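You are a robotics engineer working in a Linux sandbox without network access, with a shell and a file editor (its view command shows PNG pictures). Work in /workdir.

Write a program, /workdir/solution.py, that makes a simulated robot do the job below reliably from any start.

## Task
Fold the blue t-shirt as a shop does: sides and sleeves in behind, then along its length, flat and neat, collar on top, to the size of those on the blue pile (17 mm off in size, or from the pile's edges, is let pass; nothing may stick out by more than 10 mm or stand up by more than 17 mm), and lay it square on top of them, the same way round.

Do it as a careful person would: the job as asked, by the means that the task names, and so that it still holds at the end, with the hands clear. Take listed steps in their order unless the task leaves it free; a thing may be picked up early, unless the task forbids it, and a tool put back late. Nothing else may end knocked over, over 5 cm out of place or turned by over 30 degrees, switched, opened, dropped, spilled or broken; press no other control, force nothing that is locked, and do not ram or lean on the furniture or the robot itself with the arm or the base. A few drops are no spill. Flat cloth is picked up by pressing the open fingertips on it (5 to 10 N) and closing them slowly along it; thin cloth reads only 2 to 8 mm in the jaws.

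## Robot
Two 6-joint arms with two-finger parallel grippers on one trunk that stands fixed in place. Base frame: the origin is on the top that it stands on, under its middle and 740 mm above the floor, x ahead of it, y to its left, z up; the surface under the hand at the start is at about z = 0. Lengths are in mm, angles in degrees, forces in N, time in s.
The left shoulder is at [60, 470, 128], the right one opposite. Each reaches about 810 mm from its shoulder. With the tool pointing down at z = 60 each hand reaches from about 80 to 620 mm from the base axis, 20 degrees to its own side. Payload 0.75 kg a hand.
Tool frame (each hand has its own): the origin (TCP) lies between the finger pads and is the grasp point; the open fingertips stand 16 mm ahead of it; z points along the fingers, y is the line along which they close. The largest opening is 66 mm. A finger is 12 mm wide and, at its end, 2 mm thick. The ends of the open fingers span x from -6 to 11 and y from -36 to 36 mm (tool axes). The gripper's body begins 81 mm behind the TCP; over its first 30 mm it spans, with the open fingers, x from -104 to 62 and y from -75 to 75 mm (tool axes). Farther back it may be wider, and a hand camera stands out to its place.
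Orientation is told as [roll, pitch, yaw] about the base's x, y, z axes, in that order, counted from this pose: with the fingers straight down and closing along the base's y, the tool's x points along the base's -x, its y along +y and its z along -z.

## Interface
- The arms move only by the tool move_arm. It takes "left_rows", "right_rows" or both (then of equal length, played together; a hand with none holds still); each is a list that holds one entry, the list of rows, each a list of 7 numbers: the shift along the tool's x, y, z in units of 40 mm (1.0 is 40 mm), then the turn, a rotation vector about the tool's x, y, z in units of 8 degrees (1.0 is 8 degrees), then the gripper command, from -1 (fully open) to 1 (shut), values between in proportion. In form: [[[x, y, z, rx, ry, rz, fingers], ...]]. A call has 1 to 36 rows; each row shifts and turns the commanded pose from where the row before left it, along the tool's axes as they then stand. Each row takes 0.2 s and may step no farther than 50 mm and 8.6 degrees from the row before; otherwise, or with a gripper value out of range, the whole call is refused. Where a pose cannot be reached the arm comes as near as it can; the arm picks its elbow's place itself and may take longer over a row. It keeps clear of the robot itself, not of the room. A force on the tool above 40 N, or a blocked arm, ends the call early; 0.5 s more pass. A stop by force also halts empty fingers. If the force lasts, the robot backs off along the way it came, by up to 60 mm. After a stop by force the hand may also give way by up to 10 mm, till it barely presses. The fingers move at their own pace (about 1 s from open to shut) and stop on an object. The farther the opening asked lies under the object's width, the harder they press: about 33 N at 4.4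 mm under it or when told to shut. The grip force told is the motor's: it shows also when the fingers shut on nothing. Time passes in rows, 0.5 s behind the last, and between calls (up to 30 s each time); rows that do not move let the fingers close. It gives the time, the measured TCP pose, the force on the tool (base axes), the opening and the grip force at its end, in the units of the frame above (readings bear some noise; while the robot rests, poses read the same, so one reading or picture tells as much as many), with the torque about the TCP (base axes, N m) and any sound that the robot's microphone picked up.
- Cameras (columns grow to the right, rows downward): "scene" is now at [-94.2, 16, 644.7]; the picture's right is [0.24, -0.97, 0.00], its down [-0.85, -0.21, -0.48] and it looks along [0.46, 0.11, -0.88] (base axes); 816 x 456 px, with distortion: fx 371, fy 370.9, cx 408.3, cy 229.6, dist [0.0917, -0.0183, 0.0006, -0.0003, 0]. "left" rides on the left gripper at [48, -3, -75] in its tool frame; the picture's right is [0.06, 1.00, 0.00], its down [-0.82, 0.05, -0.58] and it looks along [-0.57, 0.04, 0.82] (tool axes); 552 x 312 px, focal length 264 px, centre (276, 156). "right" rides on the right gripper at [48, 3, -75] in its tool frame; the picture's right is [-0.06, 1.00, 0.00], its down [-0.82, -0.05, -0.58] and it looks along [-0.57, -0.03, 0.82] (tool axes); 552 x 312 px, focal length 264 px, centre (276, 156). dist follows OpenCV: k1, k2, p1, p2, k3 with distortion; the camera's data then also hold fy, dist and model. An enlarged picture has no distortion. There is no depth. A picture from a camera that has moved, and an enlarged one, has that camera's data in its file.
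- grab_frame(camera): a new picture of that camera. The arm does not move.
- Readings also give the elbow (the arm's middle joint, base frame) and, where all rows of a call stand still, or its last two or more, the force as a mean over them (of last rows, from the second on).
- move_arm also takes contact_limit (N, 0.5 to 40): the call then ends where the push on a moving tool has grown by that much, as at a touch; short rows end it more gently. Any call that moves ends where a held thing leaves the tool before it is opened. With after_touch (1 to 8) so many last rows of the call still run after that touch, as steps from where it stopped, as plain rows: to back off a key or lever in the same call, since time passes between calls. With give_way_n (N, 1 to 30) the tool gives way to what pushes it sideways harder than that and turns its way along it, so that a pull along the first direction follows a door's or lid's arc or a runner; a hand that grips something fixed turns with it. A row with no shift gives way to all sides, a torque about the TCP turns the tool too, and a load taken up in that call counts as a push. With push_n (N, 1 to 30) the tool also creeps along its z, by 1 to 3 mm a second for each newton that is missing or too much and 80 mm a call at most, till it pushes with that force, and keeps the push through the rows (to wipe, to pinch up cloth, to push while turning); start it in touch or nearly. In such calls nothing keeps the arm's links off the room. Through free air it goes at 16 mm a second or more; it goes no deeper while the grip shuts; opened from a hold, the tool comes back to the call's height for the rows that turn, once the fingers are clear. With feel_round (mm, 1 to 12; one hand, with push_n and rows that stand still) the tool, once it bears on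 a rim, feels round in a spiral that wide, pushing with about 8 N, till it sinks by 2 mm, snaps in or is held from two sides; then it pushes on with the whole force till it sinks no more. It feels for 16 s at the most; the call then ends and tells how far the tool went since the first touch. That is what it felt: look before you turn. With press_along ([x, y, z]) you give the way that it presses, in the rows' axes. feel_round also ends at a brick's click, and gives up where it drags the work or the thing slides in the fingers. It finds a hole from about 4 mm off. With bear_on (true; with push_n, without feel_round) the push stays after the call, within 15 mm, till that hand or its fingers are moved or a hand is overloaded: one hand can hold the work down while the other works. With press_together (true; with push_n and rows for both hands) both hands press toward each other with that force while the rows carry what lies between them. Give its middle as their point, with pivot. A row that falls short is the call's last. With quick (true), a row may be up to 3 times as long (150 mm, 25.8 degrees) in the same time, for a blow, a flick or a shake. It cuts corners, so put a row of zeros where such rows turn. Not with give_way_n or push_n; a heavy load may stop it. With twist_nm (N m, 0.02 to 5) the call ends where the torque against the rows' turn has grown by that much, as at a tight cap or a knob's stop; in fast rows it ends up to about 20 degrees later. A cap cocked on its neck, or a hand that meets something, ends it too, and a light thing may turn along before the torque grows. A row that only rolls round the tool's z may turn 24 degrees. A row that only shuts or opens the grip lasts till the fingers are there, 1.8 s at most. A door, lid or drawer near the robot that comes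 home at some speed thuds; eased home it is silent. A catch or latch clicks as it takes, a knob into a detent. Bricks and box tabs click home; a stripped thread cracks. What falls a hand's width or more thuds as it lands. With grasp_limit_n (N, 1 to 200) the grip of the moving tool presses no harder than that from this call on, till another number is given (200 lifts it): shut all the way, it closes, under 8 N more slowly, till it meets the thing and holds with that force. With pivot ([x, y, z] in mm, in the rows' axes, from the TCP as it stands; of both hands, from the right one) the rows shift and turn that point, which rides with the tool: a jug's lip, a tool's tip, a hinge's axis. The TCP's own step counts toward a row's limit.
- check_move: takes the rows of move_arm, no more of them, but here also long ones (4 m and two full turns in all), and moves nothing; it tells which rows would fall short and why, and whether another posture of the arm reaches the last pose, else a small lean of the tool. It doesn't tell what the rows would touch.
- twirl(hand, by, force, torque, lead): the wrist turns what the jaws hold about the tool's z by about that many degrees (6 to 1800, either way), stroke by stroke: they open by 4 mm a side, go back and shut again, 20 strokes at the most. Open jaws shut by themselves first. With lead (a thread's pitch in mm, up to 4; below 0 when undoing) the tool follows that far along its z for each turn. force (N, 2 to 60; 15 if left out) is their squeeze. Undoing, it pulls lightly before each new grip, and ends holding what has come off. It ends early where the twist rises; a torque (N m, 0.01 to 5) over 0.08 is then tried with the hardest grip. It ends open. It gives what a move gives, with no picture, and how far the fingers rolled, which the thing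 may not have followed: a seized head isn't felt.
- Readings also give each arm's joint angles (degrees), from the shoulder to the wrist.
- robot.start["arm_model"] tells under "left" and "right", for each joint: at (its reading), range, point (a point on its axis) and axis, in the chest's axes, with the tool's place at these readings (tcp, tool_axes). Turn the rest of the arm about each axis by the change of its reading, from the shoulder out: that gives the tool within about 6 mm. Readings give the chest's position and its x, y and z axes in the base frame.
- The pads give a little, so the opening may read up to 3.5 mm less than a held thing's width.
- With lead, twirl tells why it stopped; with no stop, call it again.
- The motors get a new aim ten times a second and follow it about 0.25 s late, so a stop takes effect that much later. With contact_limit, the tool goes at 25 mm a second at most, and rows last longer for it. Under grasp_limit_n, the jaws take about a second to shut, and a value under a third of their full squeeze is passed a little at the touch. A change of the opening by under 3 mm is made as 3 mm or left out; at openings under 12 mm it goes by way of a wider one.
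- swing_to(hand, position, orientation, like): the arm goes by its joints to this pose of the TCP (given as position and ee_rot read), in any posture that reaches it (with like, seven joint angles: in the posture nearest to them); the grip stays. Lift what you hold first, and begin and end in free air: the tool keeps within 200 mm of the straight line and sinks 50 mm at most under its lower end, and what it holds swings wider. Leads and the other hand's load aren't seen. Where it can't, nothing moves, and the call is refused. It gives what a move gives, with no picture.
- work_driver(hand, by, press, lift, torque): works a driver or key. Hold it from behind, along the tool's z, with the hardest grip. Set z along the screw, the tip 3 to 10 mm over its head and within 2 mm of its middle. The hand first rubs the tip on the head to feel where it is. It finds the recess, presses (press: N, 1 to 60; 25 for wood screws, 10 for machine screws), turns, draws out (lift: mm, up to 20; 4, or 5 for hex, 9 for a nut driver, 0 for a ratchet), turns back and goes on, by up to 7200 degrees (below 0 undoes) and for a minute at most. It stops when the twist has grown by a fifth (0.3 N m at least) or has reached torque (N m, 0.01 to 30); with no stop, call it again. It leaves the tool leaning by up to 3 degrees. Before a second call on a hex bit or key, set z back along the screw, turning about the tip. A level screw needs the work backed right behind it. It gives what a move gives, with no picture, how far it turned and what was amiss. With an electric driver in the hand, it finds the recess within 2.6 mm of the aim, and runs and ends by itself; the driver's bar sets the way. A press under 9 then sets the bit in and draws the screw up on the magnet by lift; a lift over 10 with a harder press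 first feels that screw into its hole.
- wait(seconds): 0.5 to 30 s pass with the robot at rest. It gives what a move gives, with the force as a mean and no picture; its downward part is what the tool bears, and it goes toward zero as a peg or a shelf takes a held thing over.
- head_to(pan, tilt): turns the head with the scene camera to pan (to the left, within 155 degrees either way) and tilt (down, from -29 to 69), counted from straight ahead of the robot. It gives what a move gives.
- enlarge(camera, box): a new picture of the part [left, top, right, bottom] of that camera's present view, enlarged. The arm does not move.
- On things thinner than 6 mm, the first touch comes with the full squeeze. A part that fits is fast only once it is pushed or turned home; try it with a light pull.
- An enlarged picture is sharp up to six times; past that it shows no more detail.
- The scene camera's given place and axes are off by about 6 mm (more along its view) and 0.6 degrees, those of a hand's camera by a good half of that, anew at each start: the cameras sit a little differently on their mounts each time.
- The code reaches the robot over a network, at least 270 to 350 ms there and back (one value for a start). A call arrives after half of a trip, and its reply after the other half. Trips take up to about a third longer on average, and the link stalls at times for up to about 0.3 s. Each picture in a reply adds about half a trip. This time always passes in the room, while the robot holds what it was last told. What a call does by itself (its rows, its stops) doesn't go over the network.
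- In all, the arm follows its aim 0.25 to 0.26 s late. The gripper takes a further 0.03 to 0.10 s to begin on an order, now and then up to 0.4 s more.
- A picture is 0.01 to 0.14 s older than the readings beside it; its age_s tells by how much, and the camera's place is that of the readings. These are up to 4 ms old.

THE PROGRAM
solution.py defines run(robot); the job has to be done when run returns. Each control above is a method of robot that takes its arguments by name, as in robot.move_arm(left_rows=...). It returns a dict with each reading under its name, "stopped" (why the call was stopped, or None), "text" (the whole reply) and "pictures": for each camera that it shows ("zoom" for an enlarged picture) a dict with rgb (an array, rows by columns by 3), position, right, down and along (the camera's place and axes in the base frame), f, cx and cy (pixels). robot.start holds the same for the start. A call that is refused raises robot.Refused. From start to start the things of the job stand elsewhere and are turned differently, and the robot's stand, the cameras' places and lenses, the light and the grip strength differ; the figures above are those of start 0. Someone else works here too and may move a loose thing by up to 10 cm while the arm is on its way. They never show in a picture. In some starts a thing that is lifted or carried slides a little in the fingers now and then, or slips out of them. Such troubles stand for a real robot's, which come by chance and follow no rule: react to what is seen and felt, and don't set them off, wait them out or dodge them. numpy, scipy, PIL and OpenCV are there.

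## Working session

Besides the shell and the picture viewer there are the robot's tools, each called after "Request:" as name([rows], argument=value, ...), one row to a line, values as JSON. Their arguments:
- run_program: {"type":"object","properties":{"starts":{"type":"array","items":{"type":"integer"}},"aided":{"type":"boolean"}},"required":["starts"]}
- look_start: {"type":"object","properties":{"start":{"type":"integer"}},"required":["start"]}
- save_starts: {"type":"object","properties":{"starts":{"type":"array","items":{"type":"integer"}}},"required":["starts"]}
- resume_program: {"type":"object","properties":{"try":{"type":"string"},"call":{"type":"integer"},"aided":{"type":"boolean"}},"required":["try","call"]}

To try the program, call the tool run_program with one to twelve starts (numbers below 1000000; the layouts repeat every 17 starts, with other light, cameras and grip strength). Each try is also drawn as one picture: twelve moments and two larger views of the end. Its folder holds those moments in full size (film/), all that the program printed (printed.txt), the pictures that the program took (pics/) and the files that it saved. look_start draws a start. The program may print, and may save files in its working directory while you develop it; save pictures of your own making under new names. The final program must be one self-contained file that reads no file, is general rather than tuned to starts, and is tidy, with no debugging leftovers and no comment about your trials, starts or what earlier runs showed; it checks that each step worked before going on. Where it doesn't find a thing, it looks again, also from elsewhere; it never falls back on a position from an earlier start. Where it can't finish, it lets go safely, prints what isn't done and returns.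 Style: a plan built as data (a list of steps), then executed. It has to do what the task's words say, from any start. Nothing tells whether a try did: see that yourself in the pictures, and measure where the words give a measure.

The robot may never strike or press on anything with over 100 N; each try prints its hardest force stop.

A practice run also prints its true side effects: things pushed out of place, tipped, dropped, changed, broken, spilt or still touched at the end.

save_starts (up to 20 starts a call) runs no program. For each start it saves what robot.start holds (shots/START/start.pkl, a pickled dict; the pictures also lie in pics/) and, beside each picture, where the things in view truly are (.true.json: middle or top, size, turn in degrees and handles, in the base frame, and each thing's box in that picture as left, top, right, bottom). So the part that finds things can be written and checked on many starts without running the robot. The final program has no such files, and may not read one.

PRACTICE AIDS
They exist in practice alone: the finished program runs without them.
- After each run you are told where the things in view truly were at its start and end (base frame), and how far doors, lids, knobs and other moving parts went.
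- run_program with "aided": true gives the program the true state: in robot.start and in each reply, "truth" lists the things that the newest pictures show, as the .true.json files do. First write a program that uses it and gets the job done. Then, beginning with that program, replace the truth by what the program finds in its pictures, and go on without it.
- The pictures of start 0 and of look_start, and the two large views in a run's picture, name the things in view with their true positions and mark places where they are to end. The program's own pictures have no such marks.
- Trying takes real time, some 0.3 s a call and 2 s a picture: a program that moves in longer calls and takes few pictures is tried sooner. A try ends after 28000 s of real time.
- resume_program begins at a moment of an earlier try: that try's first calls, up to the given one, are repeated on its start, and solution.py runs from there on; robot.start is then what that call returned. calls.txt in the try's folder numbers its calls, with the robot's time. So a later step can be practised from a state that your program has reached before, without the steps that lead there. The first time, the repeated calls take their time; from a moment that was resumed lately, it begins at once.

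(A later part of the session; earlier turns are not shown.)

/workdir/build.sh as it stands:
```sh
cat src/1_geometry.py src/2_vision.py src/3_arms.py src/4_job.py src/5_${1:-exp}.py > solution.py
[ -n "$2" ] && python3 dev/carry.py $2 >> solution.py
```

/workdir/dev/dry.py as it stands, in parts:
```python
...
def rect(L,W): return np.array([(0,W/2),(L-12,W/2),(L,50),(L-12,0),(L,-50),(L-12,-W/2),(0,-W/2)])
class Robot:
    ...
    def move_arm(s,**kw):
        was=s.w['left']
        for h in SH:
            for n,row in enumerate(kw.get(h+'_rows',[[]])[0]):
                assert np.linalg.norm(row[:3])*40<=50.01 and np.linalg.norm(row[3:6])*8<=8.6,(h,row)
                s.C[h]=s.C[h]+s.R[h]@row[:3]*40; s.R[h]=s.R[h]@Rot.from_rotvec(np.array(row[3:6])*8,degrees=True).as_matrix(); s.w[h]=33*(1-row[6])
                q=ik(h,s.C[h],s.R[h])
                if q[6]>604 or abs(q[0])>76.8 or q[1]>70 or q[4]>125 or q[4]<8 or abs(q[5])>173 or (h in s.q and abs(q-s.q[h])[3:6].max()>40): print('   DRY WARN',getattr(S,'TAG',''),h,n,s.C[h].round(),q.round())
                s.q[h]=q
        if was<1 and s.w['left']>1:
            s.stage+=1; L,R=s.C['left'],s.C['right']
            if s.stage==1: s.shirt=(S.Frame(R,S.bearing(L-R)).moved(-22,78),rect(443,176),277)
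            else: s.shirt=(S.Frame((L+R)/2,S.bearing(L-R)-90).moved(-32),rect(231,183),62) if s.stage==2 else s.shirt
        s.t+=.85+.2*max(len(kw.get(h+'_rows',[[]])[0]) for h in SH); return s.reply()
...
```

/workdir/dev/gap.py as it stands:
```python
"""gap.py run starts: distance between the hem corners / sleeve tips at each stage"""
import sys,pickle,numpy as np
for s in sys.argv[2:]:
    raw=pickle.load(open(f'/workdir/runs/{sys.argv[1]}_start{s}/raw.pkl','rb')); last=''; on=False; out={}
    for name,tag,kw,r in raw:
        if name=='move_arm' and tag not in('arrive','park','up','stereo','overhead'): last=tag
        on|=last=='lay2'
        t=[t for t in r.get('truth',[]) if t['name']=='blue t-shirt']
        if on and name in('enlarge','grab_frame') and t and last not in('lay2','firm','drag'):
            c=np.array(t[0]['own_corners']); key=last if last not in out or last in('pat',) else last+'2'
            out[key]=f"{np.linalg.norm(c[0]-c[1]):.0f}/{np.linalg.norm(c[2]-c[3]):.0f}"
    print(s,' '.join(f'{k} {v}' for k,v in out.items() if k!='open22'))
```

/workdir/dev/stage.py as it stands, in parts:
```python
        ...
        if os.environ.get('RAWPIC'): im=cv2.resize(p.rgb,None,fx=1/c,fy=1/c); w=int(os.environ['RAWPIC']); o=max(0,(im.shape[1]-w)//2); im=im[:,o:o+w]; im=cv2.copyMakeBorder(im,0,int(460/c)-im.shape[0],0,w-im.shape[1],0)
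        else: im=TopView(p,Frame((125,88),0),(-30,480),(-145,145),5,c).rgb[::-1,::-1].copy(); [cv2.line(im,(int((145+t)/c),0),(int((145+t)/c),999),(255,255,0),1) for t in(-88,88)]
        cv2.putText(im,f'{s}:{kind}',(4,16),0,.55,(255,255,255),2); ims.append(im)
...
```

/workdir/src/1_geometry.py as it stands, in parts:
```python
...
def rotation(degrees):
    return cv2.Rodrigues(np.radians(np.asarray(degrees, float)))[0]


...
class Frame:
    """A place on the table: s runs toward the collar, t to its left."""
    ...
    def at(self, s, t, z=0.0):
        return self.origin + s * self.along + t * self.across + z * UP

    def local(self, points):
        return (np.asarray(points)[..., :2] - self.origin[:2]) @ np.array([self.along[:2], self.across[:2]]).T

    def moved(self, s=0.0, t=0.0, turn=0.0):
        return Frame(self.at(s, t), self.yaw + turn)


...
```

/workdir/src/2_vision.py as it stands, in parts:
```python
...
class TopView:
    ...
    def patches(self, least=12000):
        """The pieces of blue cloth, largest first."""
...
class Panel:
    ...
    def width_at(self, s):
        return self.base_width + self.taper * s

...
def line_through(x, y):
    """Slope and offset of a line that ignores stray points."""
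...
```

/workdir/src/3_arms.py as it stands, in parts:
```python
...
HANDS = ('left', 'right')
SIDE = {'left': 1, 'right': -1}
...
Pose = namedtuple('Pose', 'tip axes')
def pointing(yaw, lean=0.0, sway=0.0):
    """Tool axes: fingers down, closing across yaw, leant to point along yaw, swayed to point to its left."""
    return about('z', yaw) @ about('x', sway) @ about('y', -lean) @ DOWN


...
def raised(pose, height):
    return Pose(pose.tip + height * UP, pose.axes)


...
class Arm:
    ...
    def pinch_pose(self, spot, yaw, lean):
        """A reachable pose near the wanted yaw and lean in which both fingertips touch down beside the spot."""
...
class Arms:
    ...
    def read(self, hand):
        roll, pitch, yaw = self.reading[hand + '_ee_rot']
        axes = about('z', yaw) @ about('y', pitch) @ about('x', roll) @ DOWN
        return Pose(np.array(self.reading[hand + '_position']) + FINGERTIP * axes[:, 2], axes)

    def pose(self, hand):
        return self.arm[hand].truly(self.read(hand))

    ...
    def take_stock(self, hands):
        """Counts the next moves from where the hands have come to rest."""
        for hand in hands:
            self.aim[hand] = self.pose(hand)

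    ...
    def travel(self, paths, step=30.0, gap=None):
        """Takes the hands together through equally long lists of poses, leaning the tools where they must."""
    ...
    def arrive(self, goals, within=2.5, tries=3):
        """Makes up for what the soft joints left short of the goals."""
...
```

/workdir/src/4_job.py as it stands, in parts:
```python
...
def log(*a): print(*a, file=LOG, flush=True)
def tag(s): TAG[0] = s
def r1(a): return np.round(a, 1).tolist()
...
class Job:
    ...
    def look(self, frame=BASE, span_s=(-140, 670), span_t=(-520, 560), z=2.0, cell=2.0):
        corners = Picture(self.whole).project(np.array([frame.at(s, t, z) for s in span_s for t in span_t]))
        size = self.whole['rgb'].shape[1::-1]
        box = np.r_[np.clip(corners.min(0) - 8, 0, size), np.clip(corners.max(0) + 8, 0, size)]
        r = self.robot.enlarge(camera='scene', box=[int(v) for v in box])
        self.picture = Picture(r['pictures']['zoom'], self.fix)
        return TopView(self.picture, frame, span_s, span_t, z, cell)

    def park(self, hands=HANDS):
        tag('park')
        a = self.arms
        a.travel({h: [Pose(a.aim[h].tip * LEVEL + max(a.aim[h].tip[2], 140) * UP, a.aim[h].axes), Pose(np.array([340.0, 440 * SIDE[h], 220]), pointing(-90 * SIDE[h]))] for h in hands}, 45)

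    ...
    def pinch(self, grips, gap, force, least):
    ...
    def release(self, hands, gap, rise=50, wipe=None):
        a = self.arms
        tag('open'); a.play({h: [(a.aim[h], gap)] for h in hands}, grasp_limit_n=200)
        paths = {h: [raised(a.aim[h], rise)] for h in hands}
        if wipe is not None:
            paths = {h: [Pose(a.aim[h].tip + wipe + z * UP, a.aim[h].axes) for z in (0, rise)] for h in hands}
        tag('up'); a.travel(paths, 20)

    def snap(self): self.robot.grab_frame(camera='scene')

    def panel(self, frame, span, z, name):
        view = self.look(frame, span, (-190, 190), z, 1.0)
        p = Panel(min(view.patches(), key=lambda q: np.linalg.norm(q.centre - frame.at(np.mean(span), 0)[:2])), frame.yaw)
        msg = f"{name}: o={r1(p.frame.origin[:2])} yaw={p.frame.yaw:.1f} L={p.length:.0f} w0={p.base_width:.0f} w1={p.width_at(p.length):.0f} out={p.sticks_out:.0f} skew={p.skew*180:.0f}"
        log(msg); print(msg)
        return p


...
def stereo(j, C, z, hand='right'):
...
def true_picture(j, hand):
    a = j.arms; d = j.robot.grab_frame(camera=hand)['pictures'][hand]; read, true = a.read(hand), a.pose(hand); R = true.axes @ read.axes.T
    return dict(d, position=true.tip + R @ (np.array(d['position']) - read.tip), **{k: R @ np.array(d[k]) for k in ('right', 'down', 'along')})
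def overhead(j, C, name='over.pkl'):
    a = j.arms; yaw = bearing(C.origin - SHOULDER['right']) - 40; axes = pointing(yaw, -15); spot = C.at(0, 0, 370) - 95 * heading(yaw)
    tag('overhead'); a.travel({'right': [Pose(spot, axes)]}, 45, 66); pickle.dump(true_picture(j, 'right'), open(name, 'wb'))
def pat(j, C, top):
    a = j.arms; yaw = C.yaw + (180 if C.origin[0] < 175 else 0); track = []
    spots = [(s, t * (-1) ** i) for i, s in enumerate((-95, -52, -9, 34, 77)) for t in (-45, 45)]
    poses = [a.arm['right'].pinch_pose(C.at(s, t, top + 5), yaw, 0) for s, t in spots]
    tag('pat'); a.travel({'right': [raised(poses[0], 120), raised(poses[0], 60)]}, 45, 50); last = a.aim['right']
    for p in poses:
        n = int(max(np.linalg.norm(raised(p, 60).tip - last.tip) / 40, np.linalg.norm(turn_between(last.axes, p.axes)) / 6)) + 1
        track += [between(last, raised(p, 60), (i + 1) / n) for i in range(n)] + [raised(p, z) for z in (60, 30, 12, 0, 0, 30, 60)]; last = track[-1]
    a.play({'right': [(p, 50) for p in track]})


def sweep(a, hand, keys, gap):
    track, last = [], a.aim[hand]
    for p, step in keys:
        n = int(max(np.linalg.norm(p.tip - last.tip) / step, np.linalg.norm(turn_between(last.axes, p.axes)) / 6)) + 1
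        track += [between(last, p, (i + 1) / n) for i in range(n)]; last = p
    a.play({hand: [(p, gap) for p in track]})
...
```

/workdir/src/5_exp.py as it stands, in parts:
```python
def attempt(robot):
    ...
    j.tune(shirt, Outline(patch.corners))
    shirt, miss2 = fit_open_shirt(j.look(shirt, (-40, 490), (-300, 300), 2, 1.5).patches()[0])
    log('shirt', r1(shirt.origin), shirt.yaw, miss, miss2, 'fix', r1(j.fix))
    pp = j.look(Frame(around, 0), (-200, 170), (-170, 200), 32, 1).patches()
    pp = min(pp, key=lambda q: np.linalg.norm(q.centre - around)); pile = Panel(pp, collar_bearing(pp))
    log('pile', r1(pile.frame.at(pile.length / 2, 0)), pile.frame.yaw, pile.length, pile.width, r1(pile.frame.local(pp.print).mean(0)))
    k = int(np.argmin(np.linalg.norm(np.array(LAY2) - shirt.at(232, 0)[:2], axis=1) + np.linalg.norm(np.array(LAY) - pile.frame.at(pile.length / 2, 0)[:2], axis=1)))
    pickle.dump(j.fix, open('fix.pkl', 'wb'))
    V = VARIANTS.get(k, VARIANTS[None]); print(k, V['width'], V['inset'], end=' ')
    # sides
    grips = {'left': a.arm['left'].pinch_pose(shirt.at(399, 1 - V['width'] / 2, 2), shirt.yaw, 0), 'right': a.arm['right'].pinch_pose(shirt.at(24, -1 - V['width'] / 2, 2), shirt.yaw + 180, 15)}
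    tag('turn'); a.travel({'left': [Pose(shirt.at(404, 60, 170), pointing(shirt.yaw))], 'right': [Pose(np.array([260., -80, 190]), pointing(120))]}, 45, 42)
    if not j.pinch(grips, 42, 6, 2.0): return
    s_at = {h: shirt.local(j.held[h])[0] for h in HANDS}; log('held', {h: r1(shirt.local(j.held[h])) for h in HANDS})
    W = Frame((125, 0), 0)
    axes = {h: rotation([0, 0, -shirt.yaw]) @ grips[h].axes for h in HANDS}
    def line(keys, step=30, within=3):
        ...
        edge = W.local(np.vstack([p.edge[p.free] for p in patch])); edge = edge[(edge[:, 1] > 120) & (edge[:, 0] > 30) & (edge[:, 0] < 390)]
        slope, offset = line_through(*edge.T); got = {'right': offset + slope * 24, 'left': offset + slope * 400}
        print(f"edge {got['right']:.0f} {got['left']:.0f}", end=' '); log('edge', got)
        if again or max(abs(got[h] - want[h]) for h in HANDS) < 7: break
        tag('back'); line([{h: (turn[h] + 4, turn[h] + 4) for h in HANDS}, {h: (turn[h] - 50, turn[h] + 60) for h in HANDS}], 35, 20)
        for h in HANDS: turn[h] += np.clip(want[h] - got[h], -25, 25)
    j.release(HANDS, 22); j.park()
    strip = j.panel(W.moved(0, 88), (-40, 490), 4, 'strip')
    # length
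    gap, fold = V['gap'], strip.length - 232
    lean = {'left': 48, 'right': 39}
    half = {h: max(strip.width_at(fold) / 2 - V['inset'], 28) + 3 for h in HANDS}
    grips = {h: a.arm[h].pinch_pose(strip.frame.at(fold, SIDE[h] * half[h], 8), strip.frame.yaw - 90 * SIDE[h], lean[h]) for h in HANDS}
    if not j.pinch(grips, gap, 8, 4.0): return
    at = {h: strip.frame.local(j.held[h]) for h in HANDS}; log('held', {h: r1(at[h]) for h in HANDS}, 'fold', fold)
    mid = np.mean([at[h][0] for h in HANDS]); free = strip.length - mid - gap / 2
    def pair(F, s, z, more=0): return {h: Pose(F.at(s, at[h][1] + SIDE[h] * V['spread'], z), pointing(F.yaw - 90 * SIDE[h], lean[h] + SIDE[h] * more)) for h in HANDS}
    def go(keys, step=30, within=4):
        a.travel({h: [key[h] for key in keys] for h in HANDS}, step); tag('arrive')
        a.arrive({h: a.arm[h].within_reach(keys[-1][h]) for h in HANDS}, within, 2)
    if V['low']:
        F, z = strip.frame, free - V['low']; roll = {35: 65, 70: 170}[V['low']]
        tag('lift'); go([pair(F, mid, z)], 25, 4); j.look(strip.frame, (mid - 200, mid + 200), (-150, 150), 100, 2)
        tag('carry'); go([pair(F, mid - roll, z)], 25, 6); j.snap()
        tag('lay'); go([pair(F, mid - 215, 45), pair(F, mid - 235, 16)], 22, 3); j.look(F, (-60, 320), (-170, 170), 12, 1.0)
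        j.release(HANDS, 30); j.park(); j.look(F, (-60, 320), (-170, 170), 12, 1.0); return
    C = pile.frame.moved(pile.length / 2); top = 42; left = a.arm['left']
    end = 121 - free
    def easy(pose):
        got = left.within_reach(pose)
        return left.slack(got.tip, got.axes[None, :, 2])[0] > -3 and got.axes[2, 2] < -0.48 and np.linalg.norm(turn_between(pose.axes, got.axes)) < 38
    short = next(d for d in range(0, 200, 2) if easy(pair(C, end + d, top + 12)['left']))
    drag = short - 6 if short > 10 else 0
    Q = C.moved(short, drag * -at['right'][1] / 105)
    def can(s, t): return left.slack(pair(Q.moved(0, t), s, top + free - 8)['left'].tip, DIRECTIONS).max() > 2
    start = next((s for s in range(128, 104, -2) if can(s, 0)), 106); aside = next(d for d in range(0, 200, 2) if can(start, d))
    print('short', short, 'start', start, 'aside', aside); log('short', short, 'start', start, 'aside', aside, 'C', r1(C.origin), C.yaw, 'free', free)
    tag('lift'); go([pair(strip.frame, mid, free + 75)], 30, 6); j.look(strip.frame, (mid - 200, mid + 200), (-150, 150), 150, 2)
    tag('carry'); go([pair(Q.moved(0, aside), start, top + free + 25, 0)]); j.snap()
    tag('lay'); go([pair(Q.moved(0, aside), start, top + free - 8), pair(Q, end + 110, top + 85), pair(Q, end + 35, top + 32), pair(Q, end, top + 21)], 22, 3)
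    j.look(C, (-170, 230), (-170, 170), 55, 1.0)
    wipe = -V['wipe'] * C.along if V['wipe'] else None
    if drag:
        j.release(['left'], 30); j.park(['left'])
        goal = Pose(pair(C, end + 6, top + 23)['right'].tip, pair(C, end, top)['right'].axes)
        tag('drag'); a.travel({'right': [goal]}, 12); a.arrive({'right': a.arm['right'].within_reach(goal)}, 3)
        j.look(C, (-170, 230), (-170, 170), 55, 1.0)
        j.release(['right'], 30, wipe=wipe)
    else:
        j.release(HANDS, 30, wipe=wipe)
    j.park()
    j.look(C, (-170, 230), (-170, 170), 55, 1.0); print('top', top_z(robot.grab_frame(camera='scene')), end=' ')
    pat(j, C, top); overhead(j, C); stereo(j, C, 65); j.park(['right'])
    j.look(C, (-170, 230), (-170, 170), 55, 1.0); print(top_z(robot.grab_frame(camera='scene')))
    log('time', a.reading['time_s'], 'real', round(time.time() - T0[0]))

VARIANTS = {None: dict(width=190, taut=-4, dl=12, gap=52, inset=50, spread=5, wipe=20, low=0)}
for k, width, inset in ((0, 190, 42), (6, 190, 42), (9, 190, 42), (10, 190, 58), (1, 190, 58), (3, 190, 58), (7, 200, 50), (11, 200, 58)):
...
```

View /tmp/t.png

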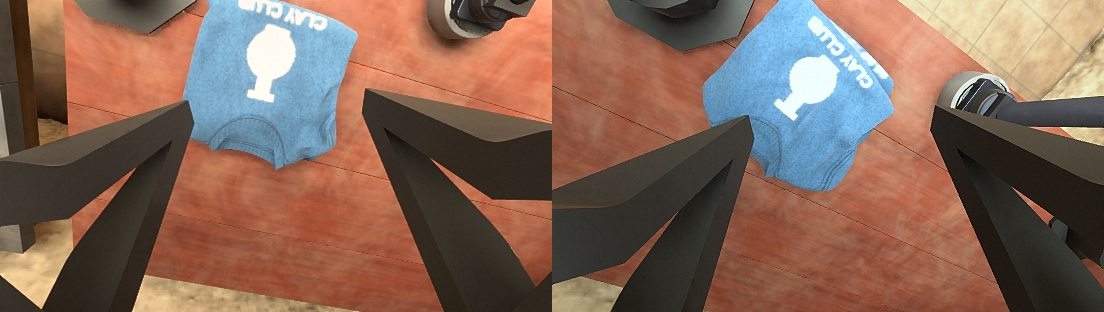

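```bash
cd /workdir && cp src/5_exp.py dev/exp9.py && python3 - <<'E'
import re
p='src/4_job.py'; s=open(p).read()
old=s[s.index("def overhead"):s.index("def pat(")]
new='''def overhead(j, C, name='over.pkl'):
    a = j.arms; axes = pointing(C.yaw, -40); spot = C.at(0, 0, 450) - axes @ (48, 0, -91)
    tag('overhead'); a.travel({'right': [Pose(spot, axes)]}, 45, 66); pickle.dump(true_picture(j, 'right'), open(name, 'wb'))
'''
s=s.replace(old,new)
s+='''

def crease(j, strip):
    a = j.arms; keys = {h: [] for h in HANDS}
    for h in HANDS:
        stations = (35, 135, 235, 335, 370, 285, 185, 85) if h == 'right' else (235, 335, 370, 285, 185, 85, 60, 150)
        for s in stations:
            p = a.arm[h].pinch_pose(strip.frame.at(s, SIDE[h] * (strip.width_at(s) / 2 - 9), -8), strip.frame.yaw - 90 * SIDE[h], 30)
            keys[h] += [(raised(p, 55), 40), (raised(p, 55), 40), (raised(p, 15), 25), (p, 10), (p, 10), (raised(p, 55), 30)]
        tag('crease'); a.travel({h: [raised(keys[h][0][0], 60)]}, 45, 50); sweep(a, h, keys[h], 50); a.take_stock([h]); j.park([h])
'''
open(p,'w').write(s)
p='src/5_exp.py'; s=open(p).read()
a=s.index("    V = VARIANTS.get"); b=s.index("    # length")
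s=s[:a]+'''    V = VARIANTS.get(k, VARIANTS[None]); print(k, V['name'], end=' ')
    # sides
    want = {'left': V['collar'], 'right': V['hem']}; S_AT = {'left': 399, 'right': 24}
    grips = {'left': a.arm['left'].pinch_pose(shirt.at(399, 1 - want['left'] / 2, 2), shirt.yaw, 0), 'right': a.arm['right'].pinch_pose(shirt.at(24, -1 - want['right'] / 2, 2), shirt.yaw + 180, 15)}
    tag('turn'); a.travel({'left': [Pose(shirt.at(404, 60, 170), pointing(shirt.yaw))], 'right': [Pose(np.array([260., -80, 190]), pointing(120))]}, 45, 42)
    if not j.pinch(grips, 42, 6, 2.0): return
    s_at = {h: shirt.local(j.held[h])[0] for h in HANDS}; log('held', {h: r1(shirt.local(j.held[h])) for h in HANDS})
    W = Frame((125, 12), 0)
    axes = {h: rotation([0, 0, -shirt.yaw]) @ grips[h].axes for h in HANDS}
    def line(keys, step=30, within=3):
        paths = {h: [Pose(W.at(s_at[h] + (V['taut'] if h == 'left' else 0), key[h][0], key[h][1]), axes[h]) for key in keys] for h in HANDS}
        a.travel(paths, step); tag('arrive'); a.arrive({h: paths[h][-1] for h in HANDS}, within, 2)
    def both(t, z, dl=0): return {'left': (t + dl, z), 'right': (t, z)}
    turn = {'left': want['left'] - 3.0, 'right': want['right'] - 5.0}; dl = V['dl']; high = 278 + want['left'] / 2; t0 = 2 * turn['right'] + 4 - high
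    dl += want['left'] - want['right']
    tag('hang'); line([both(t0 + 104, 220), both(t0 + 34, high), both(t0, high, dl)], 35, 6)
    tag('lay1'); line([{h: (turn[h] + 4 + (V['dl'] if h == 'left' else 0), turn[h]) for h in HANDS}])
    down = {h: 12.0 for h in HANDS}
    for again in range(3):
        tag('lay2'); line([{h: (down[h], 12) for h in HANDS}], 25)
        view = j.look(W, (-30, 480), (-40, 260), 5, 1.0); patch = view.patches(4000)
        edge = W.local(np.vstack([p.edge[p.free] for p in patch])); edge = edge[(edge[:, 1] > 110) & (edge[:, 0] > 30) & (edge[:, 0] < 390)]
        slope, offset = line_through(*edge.T); got = {h: offset + slope * S_AT[h] for h in HANDS}
        down = {h: W.local(a.pose(h).tip)[1] for h in HANDS}; err = {h: got[h] - down[h] + 16 - want[h] for h in HANDS}
        print(f"e{err['right']:+.0f}{err['left']:+.0f}", end=' '); log('edge', got, down, err)
        if again == 2 or max(abs(err[h]) for h in HANDS) < 4.5: break
        err = {h: np.clip(err[h], -14, 20) for h in HANDS}
        tag('back'); line([{h: (got[h] - 20, got[h] - down[h] - 12) for h in HANDS}, {h: (got[h] + err[h], got[h] - down[h] + 8 - err[h]) for h in HANDS}], 30, 4)
        down = {h: down[h] + 2 * err[h] for h in HANDS}
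    j.release(HANDS, 22); j.park()
    strip = j.panel(W.moved(0, 88), (-40, 490), 4, 'strip')
    if V['crease']: crease(j, strip); strip = j.panel(W.moved(0, 88), (-40, 490), 4, 'creased')
'''+s[b:]
a=s.index("    if V['low']:"); b=s.index("    C = pile.frame.moved")
s=s[:a]+s[b:]
s=s.replace("C = pile.frame.moved(pile.length / 2); top = 42;","P = pile.frame.moved(pile.length / 2); C = P.moved(0, 8); M = V['more']; top = 42;")
s=s.replace("pair(C, end + d, top + 12)['left']","pair(C, end + d, top + 12, M / 2)['left']").replace("drag * -at['right'][1] / 105","0.6 * drag * -at['right'][1] / 105")
s=s.replace("top + free + 25, 0)]); j.snap()","top + free + 25, M)]); j.snap()")
s=s.replace("[pair(Q.moved(0, aside), start, top + free - 8), pair(Q, end + 110, top + 85), pair(Q, end + 35, top + 32), pair(Q, end, top + 21)]","[pair(Q.moved(0, aside), start, top + free - 8, M), pair(Q, end + 110, top + 85, M), pair(Q, end + 35, top + 32, .8 * M), pair(Q, end, top + 21, M / 2)]")
s=s.replace("Pose(pair(C, end + 6, top + 23)['right'].tip, pair(C, end, top)['right'].axes)","Pose(pair(C, end - 4, top + 23)['right'].tip, pair(C, end, top, M / 2)['right'].axes)")
s=s.replace("pat(j, C, top); overhead(j, C); stereo(j, C, 65); j.park(['right'])","pat(j, P, top); overhead(j, P); j.park(['right'])")
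s=s[:s.index("VARIANTS = ")]+'''VARIANTS = {None: dict(name='A', hem=160, collar=170, taut=-4, dl=12, gap=52, inset=48, spread=5, wipe=20, more=0, crease=0)}
for k in (2, 6, 10, 3): VARIANTS[k] = dict(VARIANTS[None], name='B', more=10)
for k in (4, 7, 9, 13): VARIANTS[k] = dict(VARIANTS[None], name='C', crease=1)
'''
open(p,'w').write(s)
E
sh build.sh && timeout 500 python3 dev/dry.py 0 4 13 1 2>&1 | cut -c1-170 | tail -40
```

```text
(no output)
```

```bash
cd /workdir && time timeout 500 python3 -u dev/dry.py 0 2>&1 | cut -c1-170 | tail -20; tail -5 /tmp/log.txt
```

```text
   DRY WARN ['lay2'] right 5 [147. 371. 297.] [ 78.  60.  13.  44.  43. -91. 707.]
   DRY WARN ['lay2'] right 6 [147. 354. 280.] [ 77.  60.  13.  44.  47. -92. 696.]
   DRY WARN ['lay2'] right 7 [148. 337. 263.] [ 76.  60.  13.  44.  51. -92. 685.]
   DRY WARN ['lay2'] right 8 [148. 320. 247.] [ 75.  60.  13.  44.  56. -93. 676.]
   DRY WARN ['lay2'] right 9 [149. 303. 230.] [ 75.  61.  13.  43.  60. -93. 667.]
   DRY WARN ['lay2'] right 10 [149. 286. 213.] [ 74.  61.  13.  43.  64. -94. 659.]
   DRY WARN ['lay2'] right 11 [150. 270. 196.] [ 73.  62.  13.  43.  68. -94. 651.]
   DRY WARN ['lay2'] right 12 [150. 253. 179.] [ 73.  62.  13.  42.  71. -95. 644.]
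   DRY WARN ['lay2'] right 13 [150. 236. 163.] [ 72.  63.  13.  42.  75. -96. 638.]
   DRY WARN ['lay2'] right 14 [150. 220. 146.] [ 72.  64.  13.  41.  79. -97. 631.]
   DRY WARN ['lay2'] right 15 [151. 203. 129.] [ 71.  64.  13.  40.  82. -97. 625.]
   DRY WARN ['lay2'] right 16 [151. 186. 112.] [ 71.  65.  13.  39.  86. -98. 620.]
   DRY WARN ['lay2'] right 17 [151. 170.  94.] [ 71.  66.  13.  38.  89. -99. 614.]
   DRY WARN ['lay2'] right 18 [151. 153.  77.] [  71.   67.   13.   37.   92. -100.  609.]
   DRY WARN ['lay2'] right 19 [151. 137.  60.] [  71.   66.   20.   36.   92. -103.  604.]
e+1487-65 strip: o=[156.1, 184.3] yaw=-19.5 L=443 w0=177 w1=177 out=0 skew=-0
w l6/0 r6/0 short 70 start 128 aside 0
top None    DRY WARN ['overhead'] right 4 [ 180. -166.  173.] [  62.   -9.  112.   12.   72. -174.  388.]
   DRY WARN ['overhead'] right 5 [ 177. -169.  182.] [ 60. -10. 111.  15.  74. 177. 389.]
None
overhead n=24 t=227.1 real=3
   r aim=[116.0, -219.9, 349.4] lag=[-0.0, 0.1, 0.0] F=[0, 0, 3] w=66.0 gf=0.1 r=[12.8, 27.8, 16.3] q=[55, -11, 81, 32, 120, 55, 496]
park n=11 t=230.1 real=3
   r aim=[340.0, -440.0, 220.0] lag=[-0.1, -0.1, 0.1] F=[0, 0, 3] w=66.0 gf=0.1 r=[-0.1, 0.0, 90.0] q=[6, -15, 104, 0, 90, -84, 417]
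time 230.1 real 3
real	0m3.860s
user	0m4.751s
sys	0m0.234s
```

```bash
cd /workdir && echo "true" >> build.sh && python3 - <<'E'
p='dev/dry.py'; s=open(p).read()
s=s.replace("        if was<1 and s.w['left']>1:","        if s.stage==0 and s.w['left']<1 and s.C['left'][2]>100: s.lifted=True\n        if s.stage==0 and s.__dict__.get('lifted'): s.shirt=(S.Frame((122,12+86),0),rect(443,170),277)\n        if was<1 and s.w['left']>1:")
open(p,'w').write(s)
p='src/4_job.py'; s=open(p).read()
s=s.replace("a.travel({'right': [Pose(spot, axes)]}, 45, 66); pickle.dump(true","a.travel({'right': [Pose(C.at(40, 0, 260), pointing(C.yaw + 80)), Pose(spot, axes)]}, 45, 66); pickle.dump(true")
open(p,'w').write(s)
E
sh build.sh; timeout 500 python3 -u dev/dry.py 0 1 2 3 4 6 7 9 10 13 2>&1 | cut -c1-150 | tail -60
```

```text
===== 0
0 A w l3.5/0 r3.5/0 e+14+4 e-14-4 e+14+4 strip: o=[129.4, 101.8] yaw=0.4 L=443 w0=176 w1=177 out=1 skew=-1
w l6/0 r6/0 short 70 start 128 aside 0
top None None
===== 1
1 A w l3.5/0 r3.5/0 e+14+4 e-14-4 e+14+4 strip: o=[127.0, 101.4] yaw=0.3 L=443 w0=176 w1=176 out=1 skew=1
w l6/0 r6/0 short 0 start 128 aside 0
top None None
===== 2
2 B w l3.5/0 r3.5/0 e+14+4 e-14-4 e+14+4 strip: o=[128.6, 98.9] yaw=0.9 L=444 w0=176 w1=176 out=1 skew=0
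w l6/0 r6/0 short 16 start 128 aside 0
top None None
===== 3
3 B w l3.5/0 r3.5/0 e+14+4 e-14-4 e+14+4 strip: o=[130.0, 102.1] yaw=0.2 L=443 w0=176 w1=177 out=1 skew=1
w l6/0 r6/0 short 64 start 128 aside 0
top None None
===== 4
4 C w l3.5/0 r3.5/0 e+14+4 e-14-4 e+14+4 strip: o=[127.7, 99.6] yaw=0.8 L=443 w0=176 w1=176 out=1 skew=0
creased: o=[127.7, 99.6] yaw=0.8 L=443 w0=176 w1=176 out=1 skew=0
w l6/0 r6/0 short 0 start 128 aside 0
top None None
===== 6
6 B w l3.5/0 r3.5/0 e+14+4 e-14-4 e+14+4 strip: o=[128.8, 101.2] yaw=0.6 L=444 w0=177 w1=177 out=1 skew=-0
w l6/0 r6/0 short 0 start 128 aside 0
top None None
===== 7
7 C w l3.5/0 r3.5/0 e+14+4 e-14-4 e+14+3 strip: o=[127.4, 100.3] yaw=0.7 L=443 w0=176 w1=177 out=1 skew=1
creased: o=[127.4, 100.3] yaw=0.7 L=443 w0=176 w1=177 out=1 skew=1
w l6/0 r6/0 short 0 start 128 aside 0
top None None
===== 9
9 C w l3.5/0 r3.5/0 e+14+4 e-14-4 e+14+4 strip: o=[127.0, 101.7] yaw=0.5 L=443 w0=176 w1=176 out=1 skew=2
creased: o=[127.0, 101.7] yaw=0.5 L=443 w0=176 w1=176 out=1 skew=2
w l6/0 r6/0 short 0 start 128 aside 0
top None None
===== 10
10 B w l3.5/0 r3.5/0 e+14+4 e-14-4 e+14+4 strip: o=[127.6, 99.6] yaw=0.8 L=443 w0=176 w1=176 out=1 skew=0
w l6/0 r6/0 short 0 start 128 aside 0
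top None None
===== 13
13 C w l3.5/0 r3.5/0 e+14+4 e-14-4 e+14+4 strip: o=[129.8, 101.5] yaw=0.5 L=444 w0=176 w1=176 out=1 skew=0
creased: o=[129.8, 101.5] yaw=0.5 L=444 w0=176 w1=176 out=1 skew=0
w l6/0 r6/0 short 48 start 128 aside 0
top None None
```

Request:
run_program(starts=[17,18,19,20,21,22,23,24,25,26,27,30], aided=true)

```text
start 17: the program ran to its end; ended at 207 s after 108 calls; force stops 0; side effects: none; picture: runs/017_start17/film.png
truly, at the start (base frame, mm): blue t-shirt middle [290.0, 169.0, 2.0], its own corners (two of the hem, then the upper outer ends) [[40.0, 306.0, 2.0], [80.0, -24.0, 2.0], [434.0, -68.0, 3.0], [374.0, 433.0, 3.0]], the middle of its top edge [491.0, 193.0, 2.0], 100% lying open; folded blue t-shirt middle [136.0, -213.0, 31.0], turned -72.0 degrees; folded blue t-shirt middle [150.0, -214.0, 10.0], turned -74.0 degrees
truly, at the end (base frame, mm): blue t-shirt middle [128.0, -221.0, 53.0], its own corners (two of the hem, then the upper outer ends) [[220.0, -179.0, 52.0], [226.0, -209.0, 52.0], [154.0, -154.0, 62.0], [190.0, -250.0, 51.0]], the middle of its top edge [235.0, -195.0, 51.0], 26% lying open; folded blue t-shirt middle [126.0, -216.0, 31.0], turned -71.0 degrees; folded blue t-shirt middle [142.0, -216.0, 10.0], turned -74.0 degrees
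0 A w l3.2/21 r3.2/21 e+8+10 e-2-0 strip: o=[124.6, 102.3] yaw=1.6 L=445 w0=154 w1=174 out=2 skew=1
w l6.0/20 r6.6/27 short 64 start 128 aside 0
top 76.0 71.0

start 18: the program ran to its end; ended at 211 s after 109 calls; force stops 0; side effects: none; picture: runs/017_start18/film.png
truly, at the start (base frame, mm): blue t-shirt middle [291.0, 87.0, 2.0], its own corners (two of the hem, then the upper outer ends) [[37.0, 216.0, 2.0], [87.0, -113.0, 2.0], [443.0, -145.0, 3.0], [366.0, 354.0, 3.0]], the middle of its top edge [492.0, 118.0, 2.0], 100% lying open; folded blue t-shirt middle [253.0, -287.0, 31.0], turned -92.0 degrees; folded blue t-shirt middle [263.0, -297.0, 10.0], turned -94.0 degrees
truly, at the end (base frame, mm): blue t-shirt middle [240.0, -293.0, 53.0], its own corners (two of the hem, then the upper outer ends) [[323.0, -304.0, 52.0], [309.0, -362.0, 48.0], [317.0, -280.0, 55.0], [283.0, -299.0, 47.0]], the middle of its top edge [348.0, -304.0, 43.0], 28% lying open; folded blue t-shirt middle [253.0, -287.0, 31.0], turned -92.0 degrees; folded blue t-shirt middle [263.0, -297.0, 10.0], turned -94.0 degrees
1 A w l3.1/25 r3.4/25 e-6-6 e-5-2 e-1-4 strip: o=[128.3, 60.2] yaw=1.4 L=443 w0=160 w1=179 out=5 skew=-1
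w l6.8/12 r7.1/12 short 0 start 124 aside 0
top 80.0 73.0

start 19: the program ran to its end; ended at 212 s after 110 calls; force stops 0; side effects: none; picture: runs/017_start19/film.png
truly, at the start (base frame, mm): blue t-shirt middle [279.0, 216.0, 2.0], its own corners (two of the hem, then the upper outer ends) [[16.0, 328.0, 2.0], [90.0, 3.0, 2.0], [446.0, -5.0, 3.0], [335.0, 488.0, 3.0]], the middle of its top edge [477.0, 261.0, 2.0], 100% lying open; folded blue t-shirt middle [182.0, -240.0, 31.0], turned -83.0 degrees; folded blue t-shirt middle [196.0, -242.0, 10.0], turned -86.0 degrees
truly, at the end (base frame, mm): blue t-shirt middle [179.0, -259.0, 51.0], its own corners (two of the hem, then the upper outer ends) [[288.0, -192.0, 53.0], [279.0, -322.0, 48.0], [254.0, -227.0, 49.0], [222.0, -284.0, 47.0]], the middle of its top edge [285.0, -246.0, 45.0], 28% lying open; folded blue t-shirt middle [182.0, -240.0, 31.0], turned -83.0 degrees; folded blue t-shirt middle [196.0, -242.0, 10.0], turned -86.0 degrees
2 B w l3.2/20 r3.5/20 e+12-6 e-2-8 e+10-5 strip: o=[129.0, 112.7] yaw=-7.4 L=444 w0=173 w1=170 out=3 skew=-13
w l5.9/19 r6.4/24 short 12 start 128 aside 0
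top 79.0 74.0

start 20: the program ran to its end; ended at 206 s after 108 calls; force stops 0; side effects: none; picture: runs/017_start20/film.png
truly, at the start (base frame, mm): blue t-shirt middle [299.0, 110.0, 2.0], its own corners (two of the hem, then the upper outer ends) [[81.0, 295.0, 2.0], [55.0, -37.0, 2.0], [394.0, -150.0, 3.0], [433.0, 353.0, 3.0]], the middle of its top edge [501.0, 95.0, 2.0], 100% lying open; folded blue t-shirt middle [108.0, -236.0, 31.0], turned -94.0 degrees; folded blue t-shirt middle [117.0, -249.0, 10.0], turned -97.0 degrees
truly, at the end (base frame, mm): blue t-shirt middle [94.0, -233.0, 53.0], its own corners (two of the hem, then the upper outer ends) [[187.0, -199.0, 50.0], [189.0, -261.0, 50.0], [160.0, -200.0, 56.0], [146.0, -279.0, 52.0]], the middle of its top edge [201.0, -236.0, 43.0], 27% lying open; folded blue t-shirt middle [108.0, -236.0, 31.0], turned -94.0 degrees; folded blue t-shirt middle [117.0, -249.0, 10.0], turned -97.0 degrees
3 B w l3.2/21 r3.2/21 e+8+2 e-1-2 strip: o=[125.6, 106.6] yaw=-1.8 L=443 w0=155 w1=169 out=3 skew=-4
w l6.1/28 r5.4/21 short 68 start 128 aside 0
top 78.0 72.0

start 21: the program ran to its end; ended at 242 s after 111 calls; force stops 0; side effects: none; picture: runs/017_start21/film.png
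truly, at the start (base frame, mm): blue t-shirt middle [276.0, 220.0, 2.0], its own corners (two of the hem, then the upper outer ends) [[2.0, 301.0, 2.0], [112.0, -14.0, 2.0], [467.0, 20.0, 3.0], [301.0, 496.0, 3.0]], the middle of its top edge [467.0, 287.0, 2.0], 100% lying open; folded blue t-shirt middle [192.0, -231.0, 31.0], turned -89.0 degrees; folded blue t-shirt middle [203.0, -239.0, 10.0], turned -92.0 degrees
truly, at the end (base frame, mm): blue t-shirt middle [184.0, -233.0, 53.0], its own corners (two of the hem, then the upper outer ends) [[273.0, -172.0, 43.0], [276.0, -286.0, 47.0], [259.0, -207.0, 45.0], [221.0, -208.0, 52.0]], the middle of its top edge [297.0, -241.0, 43.0], 29% lying open; folded blue t-shirt middle [192.0, -231.0, 31.0], turned -89.0 degrees; folded blue t-shirt middle [203.0, -239.0, 10.0], turned -92.0 degrees
4 C w l3.6/21 r3.2/21 e+3+0 strip: o=[125.6, 86.4] yaw=1.0 L=442 w0=167 w1=177 out=7 skew=-11
creased: o=[128.2, 87.0] yaw=1.0 L=435 w0=171 w1=179 out=8 skew=-14
w l6.0/19 r6.3/26 short 0 start 128 aside 0
top 81.0 77.0

start 22: the program ran to its end; ended at 204 s after 101 calls; force stops 0; side effects: none; picture: runs/017_start22/film.png
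truly, at the start (base frame, mm): blue t-shirt middle [277.0, 122.0, 2.0], its own corners (two of the hem, then the upper outer ends) [[9.0, 220.0, 2.0], [98.0, -101.0, 2.0], [455.0, -91.0, 3.0], [320.0, 395.0, 3.0]], the middle of its top edge [472.0, 176.0, 2.0], 100% lying open; folded blue t-shirt middle [168.0, -257.0, 31.0], turned -114.0 degrees; folded blue t-shirt middle [173.0, -264.0, 10.0], turned -117.0 degrees
truly, at the end (base frame, mm): blue t-shirt middle [157.0, -255.0, 53.0], its own corners (two of the hem, then the upper outer ends) [[263.0, -276.0, 46.0], [205.0, -328.0, 50.0], [229.0, -236.0, 59.0], [200.0, -298.0, 51.0]], the middle of its top edge [260.0, -299.0, 45.0], 29% lying open; folded blue t-shirt middle [168.0, -257.0, 31.0], turned -114.0 degrees; folded blue t-shirt middle [173.0, -264.0, 10.0], turned -117.0 degrees
5 A w l3.1/20 r3.4/21 e+10+12 e-1-2 strip: o=[127.1, 103.1] yaw=1.2 L=450 w0=157 w1=184 out=2 skew=-4
w l5.6/20 r5.9/21 short 0 start 128 aside 0
top 76.0 72.0

start 23: the program ran to its end; ended at 211 s after 102 calls; force stops 0; side effects: none; picture: runs/017_start23/film.png
truly, at the start (base frame, mm): blue t-shirt middle [293.0, 178.0, 2.0], its own corners (two of the hem, then the upper outer ends) [[46.0, 321.0, 2.0], [79.0, -11.0, 2.0], [431.0, -62.0, 2.0], [383.0, 440.0, 3.0]], the middle of its top edge [495.0, 197.0, 2.0], 100% lying open; folded blue t-shirt middle [214.0, -211.0, 31.0], turned -106.0 degrees; folded blue t-shirt middle [221.0, -222.0, 10.0], turned -108.0 degrees
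truly, at the end (base frame, mm): blue t-shirt middle [209.0, -211.0, 52.0], its own corners (two of the hem, then the upper outer ends) [[301.0, -203.0, 51.0], [260.0, -270.0, 51.0], [294.0, -214.0, 52.0], [253.0, -242.0, 53.0]], the middle of its top edge [318.0, -239.0, 43.0], 30% lying open; folded blue t-shirt middle [214.0, -211.0, 31.0], turned -106.0 degrees; folded blue t-shirt middle [221.0, -222.0, 10.0], turned -108.0 degrees
6 B w l3.3/20 r3.4/21 e+5+5 e-4-1 strip: o=[127.0, 97.9] yaw=-0.3 L=437 w0=153 w1=185 out=5 skew=-4
w l6.4/28 r5.9/21 short 0 start 128 aside 0
top 78.0 71.0

start 24: the program ran to its end; ended at 258 s after 119 calls; force stops 0; side effects: none; picture: runs/017_start24/film.png
truly, at the start (base frame, mm): blue t-shirt middle [289.0, 208.0, 2.0], its own corners (two of the hem, then the upper outer ends) [[24.0, 313.0, 2.0], [105.0, -10.0, 2.0], [462.0, -9.0, 3.0], [339.0, 480.0, 3.0]], the middle of its top edge [486.0, 257.0, 2.0], 100% lying open; folded blue t-shirt middle [250.0, -201.0, 31.0], turned -82.0 degrees; folded blue t-shirt middle [264.0, -202.0, 10.0], turned -85.0 degrees
truly, at the end (base frame, mm): blue t-shirt middle [245.0, -203.0, 53.0], its own corners (two of the hem, then the upper outer ends) [[303.0, -162.0, 55.0], [329.0, -232.0, 48.0], [324.0, -168.0, 53.0], [294.0, -185.0, 47.0]], the middle of its top edge [358.0, -181.0, 43.0], 28% lying open; folded blue t-shirt middle [250.0, -201.0, 31.0], turned -82.0 degrees; folded blue t-shirt middle [264.0, -202.0, 10.0], turned -85.0 degrees
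7 C w l3.2/21 r3.5/20 e+7-1 e-3-5 e+3-5 strip: o=[127.5, 96.8] yaw=-3.7 L=444 w0=168 w1=174 out=2 skew=-9
creased: o=[130.6, 96.2] yaw=-3.6 L=436 w0=172 w1=174 out=4 skew=-13
w l7.0/27 r5.8/21 short 0 start 128 aside 0
top 77.0 70.0

start 25: the program ran to its end; ended at 201 s after 97 calls; force stops 0; side effects: none; picture: runs/017_start25/film.png
truly, at the start (base frame, mm): blue t-shirt middle [306.0, 121.0, 2.0], its own corners (two of the hem, then the upper outer ends) [[73.0, 286.0, 2.0], [76.0, -47.0, 2.0], [423.0, -130.0, 3.0], [419.0, 374.0, 3.0]], the middle of its top edge [509.0, 123.0, 2.0], 100% lying open; folded blue t-shirt middle [169.0, -247.0, 31.0], turned -92.0 degrees; folded blue t-shirt middle [180.0, -257.0, 10.0], turned -94.0 degrees
truly, at the end (base frame, mm): blue t-shirt middle [168.0, -245.0, 53.0], its own corners (two of the hem, then the upper outer ends) [[266.0, -239.0, 47.0], [276.0, -281.0, 52.0], [219.0, -188.0, 62.0], [211.0, -295.0, 51.0]], the middle of its top edge [275.0, -245.0, 51.0], 26% lying open; folded blue t-shirt middle [169.0, -247.0, 31.0], turned -92.0 degrees; folded blue t-shirt middle [180.0, -257.0, 10.0], turned -94.0 degrees
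8 A w l3.1/21 r3.6/21 e-1+1 strip: o=[123.8, 87.3] yaw=1.5 L=443 w0=157 w1=169 out=2 skew=-5
w l6.4/19 r6.2/28 short 8 start 128 aside 0
top 74.0 70.0

start 26: the program ran to its end; ended at 264 s after 117 calls; force stops 0; side effects: none; picture: runs/017_start26/film.png
truly, at the start (base frame, mm): blue t-shirt middle [286.0, 111.0, 2.0], its own corners (two of the hem, then the upper outer ends) [[18.0, 209.0, 2.0], [107.0, -112.0, 2.0], [464.0, -102.0, 3.0], [329.0, 384.0, 3.0]], the middle of its top edge [481.0, 165.0, 2.0], 100% lying open; folded blue t-shirt middle [201.0, -236.0, 31.0], turned -113.0 degrees; folded blue t-shirt middle [206.0, -242.0, 10.0], turned -115.0 degrees
truly, at the end (base frame, mm): blue t-shirt middle [191.0, -231.0, 55.0], its own corners (two of the hem, then the upper outer ends) [[299.0, -244.0, 46.0], [239.0, -288.0, 61.0], [261.0, -217.0, 70.0], [238.0, -265.0, 60.0]], the middle of its top edge [287.0, -277.0, 44.0], 27% lying open; folded blue t-shirt middle [201.0, -235.0, 31.0], turned -113.0 degrees; folded blue t-shirt middle [206.0, -242.0, 10.0], turned -115.0 degrees
9 C w l3.7/8 r3.7/7 e+10+5 e-5+0 e+2-1 strip: o=[126.6, 96.9] yaw=0.9 L=451 w0=159 w1=176 out=3 skew=-3
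creased: o=[131.1, 97.6] yaw=0.2 L=441 w0=164 w1=177 out=3 skew=-4
w l5.8/21 r5.8/21 short 0 start 128 aside 0
top 87.0 78.0

start 27: the program ran to its end; ended at 191 s after 99 calls; force stops 0; side effects: none; picture: runs/017_start27/film.png
truly, at the start (base frame, mm): blue t-shirt middle [284.0, 219.0, 2.0], its own corners (two of the hem, then the upper outer ends) [[12.0, 307.0, 2.0], [114.0, -10.0, 2.0], [470.0, 14.0, 3.0], [316.0, 494.0, 3.0]], the middle of its top edge [477.0, 281.0, 2.0], 100% lying open; folded blue t-shirt middle [212.0, -159.0, 31.0], turned -76.0 degrees; folded blue t-shirt middle [226.0, -158.0, 10.0], turned -79.0 degrees
truly, at the end (base frame, mm): blue t-shirt middle [201.0, -169.0, 55.0], its own corners (two of the hem, then the upper outer ends) [[264.0, -147.0, 49.0], [308.0, -200.0, 44.0], [253.0, -124.0, 61.0], [242.0, -192.0, 55.0]], the middle of its top edge [301.0, -149.0, 43.0], 26% lying open; folded blue t-shirt middle [212.0, -159.0, 31.0], turned -76.0 degrees; folded blue t-shirt middle [226.0, -158.0, 10.0], turned -79.0 degrees
10 B w l2.9/29 r3.2/25 e+5+4 e-2-1 strip: o=[125.9, 92.9] yaw=0.9 L=447 w0=163 w1=177 out=4 skew=-11
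w l5.1/29 r6.3/24 short 0 start 128 aside 0
top 87.0 79.0

start 30: the program ran to its end; ended at 272 s after 123 calls; force stops 0; side effects: none; picture: runs/017_start30/film.png
truly, at the start (base frame, mm): blue t-shirt middle [262.0, 162.0, 2.0], its own corners (two of the hem, then the upper outer ends) [[-14.0, 234.0, 2.0], [106.0, -77.0, 2.0], [460.0, -32.0, 3.0], [277.0, 439.0, 3.0]], the middle of its top edge [451.0, 236.0, 2.0], 100% lying open; folded blue t-shirt middle [160.0, -218.0, 31.0], turned -72.0 degrees; folded blue t-shirt middle [173.0, -218.0, 10.0], turned -75.0 degrees
truly, at the end (base frame, mm): blue t-shirt middle [153.0, -217.0, 52.0], its own corners (two of the hem, then the upper outer ends) [[232.0, -156.0, 49.0], [249.0, -228.0, 50.0], [201.0, -160.0, 57.0], [230.0, -244.0, 51.0]], the middle of its top edge [262.0, -183.0, 43.0], 29% lying open; folded blue t-shirt middle [160.0, -218.0, 31.0], turned -72.0 degrees; folded blue t-shirt middle [173.0, -218.0, 10.0], turned -75.0 degrees
13 C w l3.4/21 r3.4/21 e+7-8 e+0-6 e-1-6 strip: o=[135.2, 102.7] yaw=-6.9 L=442 w0=159 w1=176 out=2 skew=-4
creased: o=[139.8, 101.1] yaw=-6.7 L=433 w0=164 w1=182 out=2 skew=-3
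w l5.2/21 r5.0/21 short 46 start 128 aside 0
top 81.0 69.0
```

```bash
cd /workdir; S="17 18 22 25 19 20 23 27 21 24 26 30"; python3 dev/over.py 017 $S && cp /tmp/t.png /tmp/a.png; python3 dev/gap.py 017 $S; python3 dev/where.py 017 $S | sed 's/|.*|/|/'; sed -i 's/Frame((125,88),0)/Frame((125,95),0)/; s/for t in(-88,88)/for t in(-85,85)/' dev/stage.py; python3 dev/stage.py 017 open $S
```

```text
17 open 11/125 lift 24/102 carry 23/102 lay 28/98 open2 30/104 pat 31/103
18 open 10/139 lift 58/52 carry 28/63 lay 52/40 open2 53/42 pat 60/40
22 open 10/125 lift 81/62 carry 49/73 lay 75/70 open2 76/70 pat 78/69
25 open 6/140 lift 36/107 carry 22/99 lay 39/108 open2 40/110 pat 43/108
19 open 31/122 lift 110/61 carry 111/61 lay 127/67 open2 129/66 pat 130/65
20 open 7/146 lift 44/99 carry 45/96 lay 62/77 open2 59/78 pat 62/80
23 open 5/119 lift 58/59 carry 50/64 lay 77/51 open2 76/50 pat 79/50
27 open 26/121 lift 52/68 carry 51/68 lay 61/66 open2 62/66 pat 69/69
21 open 30/131 crease 30/129 lift 76/65 carry 77/66 lay 111/40 open2 111/39 pat 114/39
24 open 28/138 crease 30/137 lift 61/60 carry 54/60 lay 74/33 open2 75/33 pat 75/35
26 open 11/118 crease 12/115 lift 38/71 carry 28/62 lay 71/58 open2 76/56 pat 76/54
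30 open 9/133 crease 12/131 lift 56/88 carry 59/89 lay 72/88 open2 72/88 pat 74/89
17 est -7,0 0.6 221x180 | c -10,-5 n 100,-13 e -107,75/-77
18 est -1,-4 0.6 223x179 | c -13,-6 n 96,-14 e -109,84/-74
22 est 0,-4 0.3 223x179 | c -11,-3 n 101,-1 e -110,79/-81
25 est 6,-7 -0.0 219x178 | c -1,2 n 106,6 e -98,83/-74
19 est 11,-3 0.6 219x179 | c -5,-18 n 102,-19 e -107,69/-88
20 est -4,-2 -0.2 219x178 | c -14,2 n 93,6 e -113,74/-81
23 est -6,-5 0.2 223x179 | c -5,-1 n 108,2 e -113,77/-83
27 est 1,-4 0.0 219x179 | c -13,-7 n 89,-12 e -109,80/-82
21 est 5,-2 0.2 221x179 | c -8,-2 n 105,-12 e -107,89/-83
24 est 0,-4 0.5 221x179 | c -5,-1 n 110,5 e -107,92/-78
26 est -2,1 1.2 223x178 | c -11,1 n 95,-4 e -109,88/-78
30 est 1,-4 -0.4 220x180 | c -6,3 n 108,2 e -107,84/-78
```

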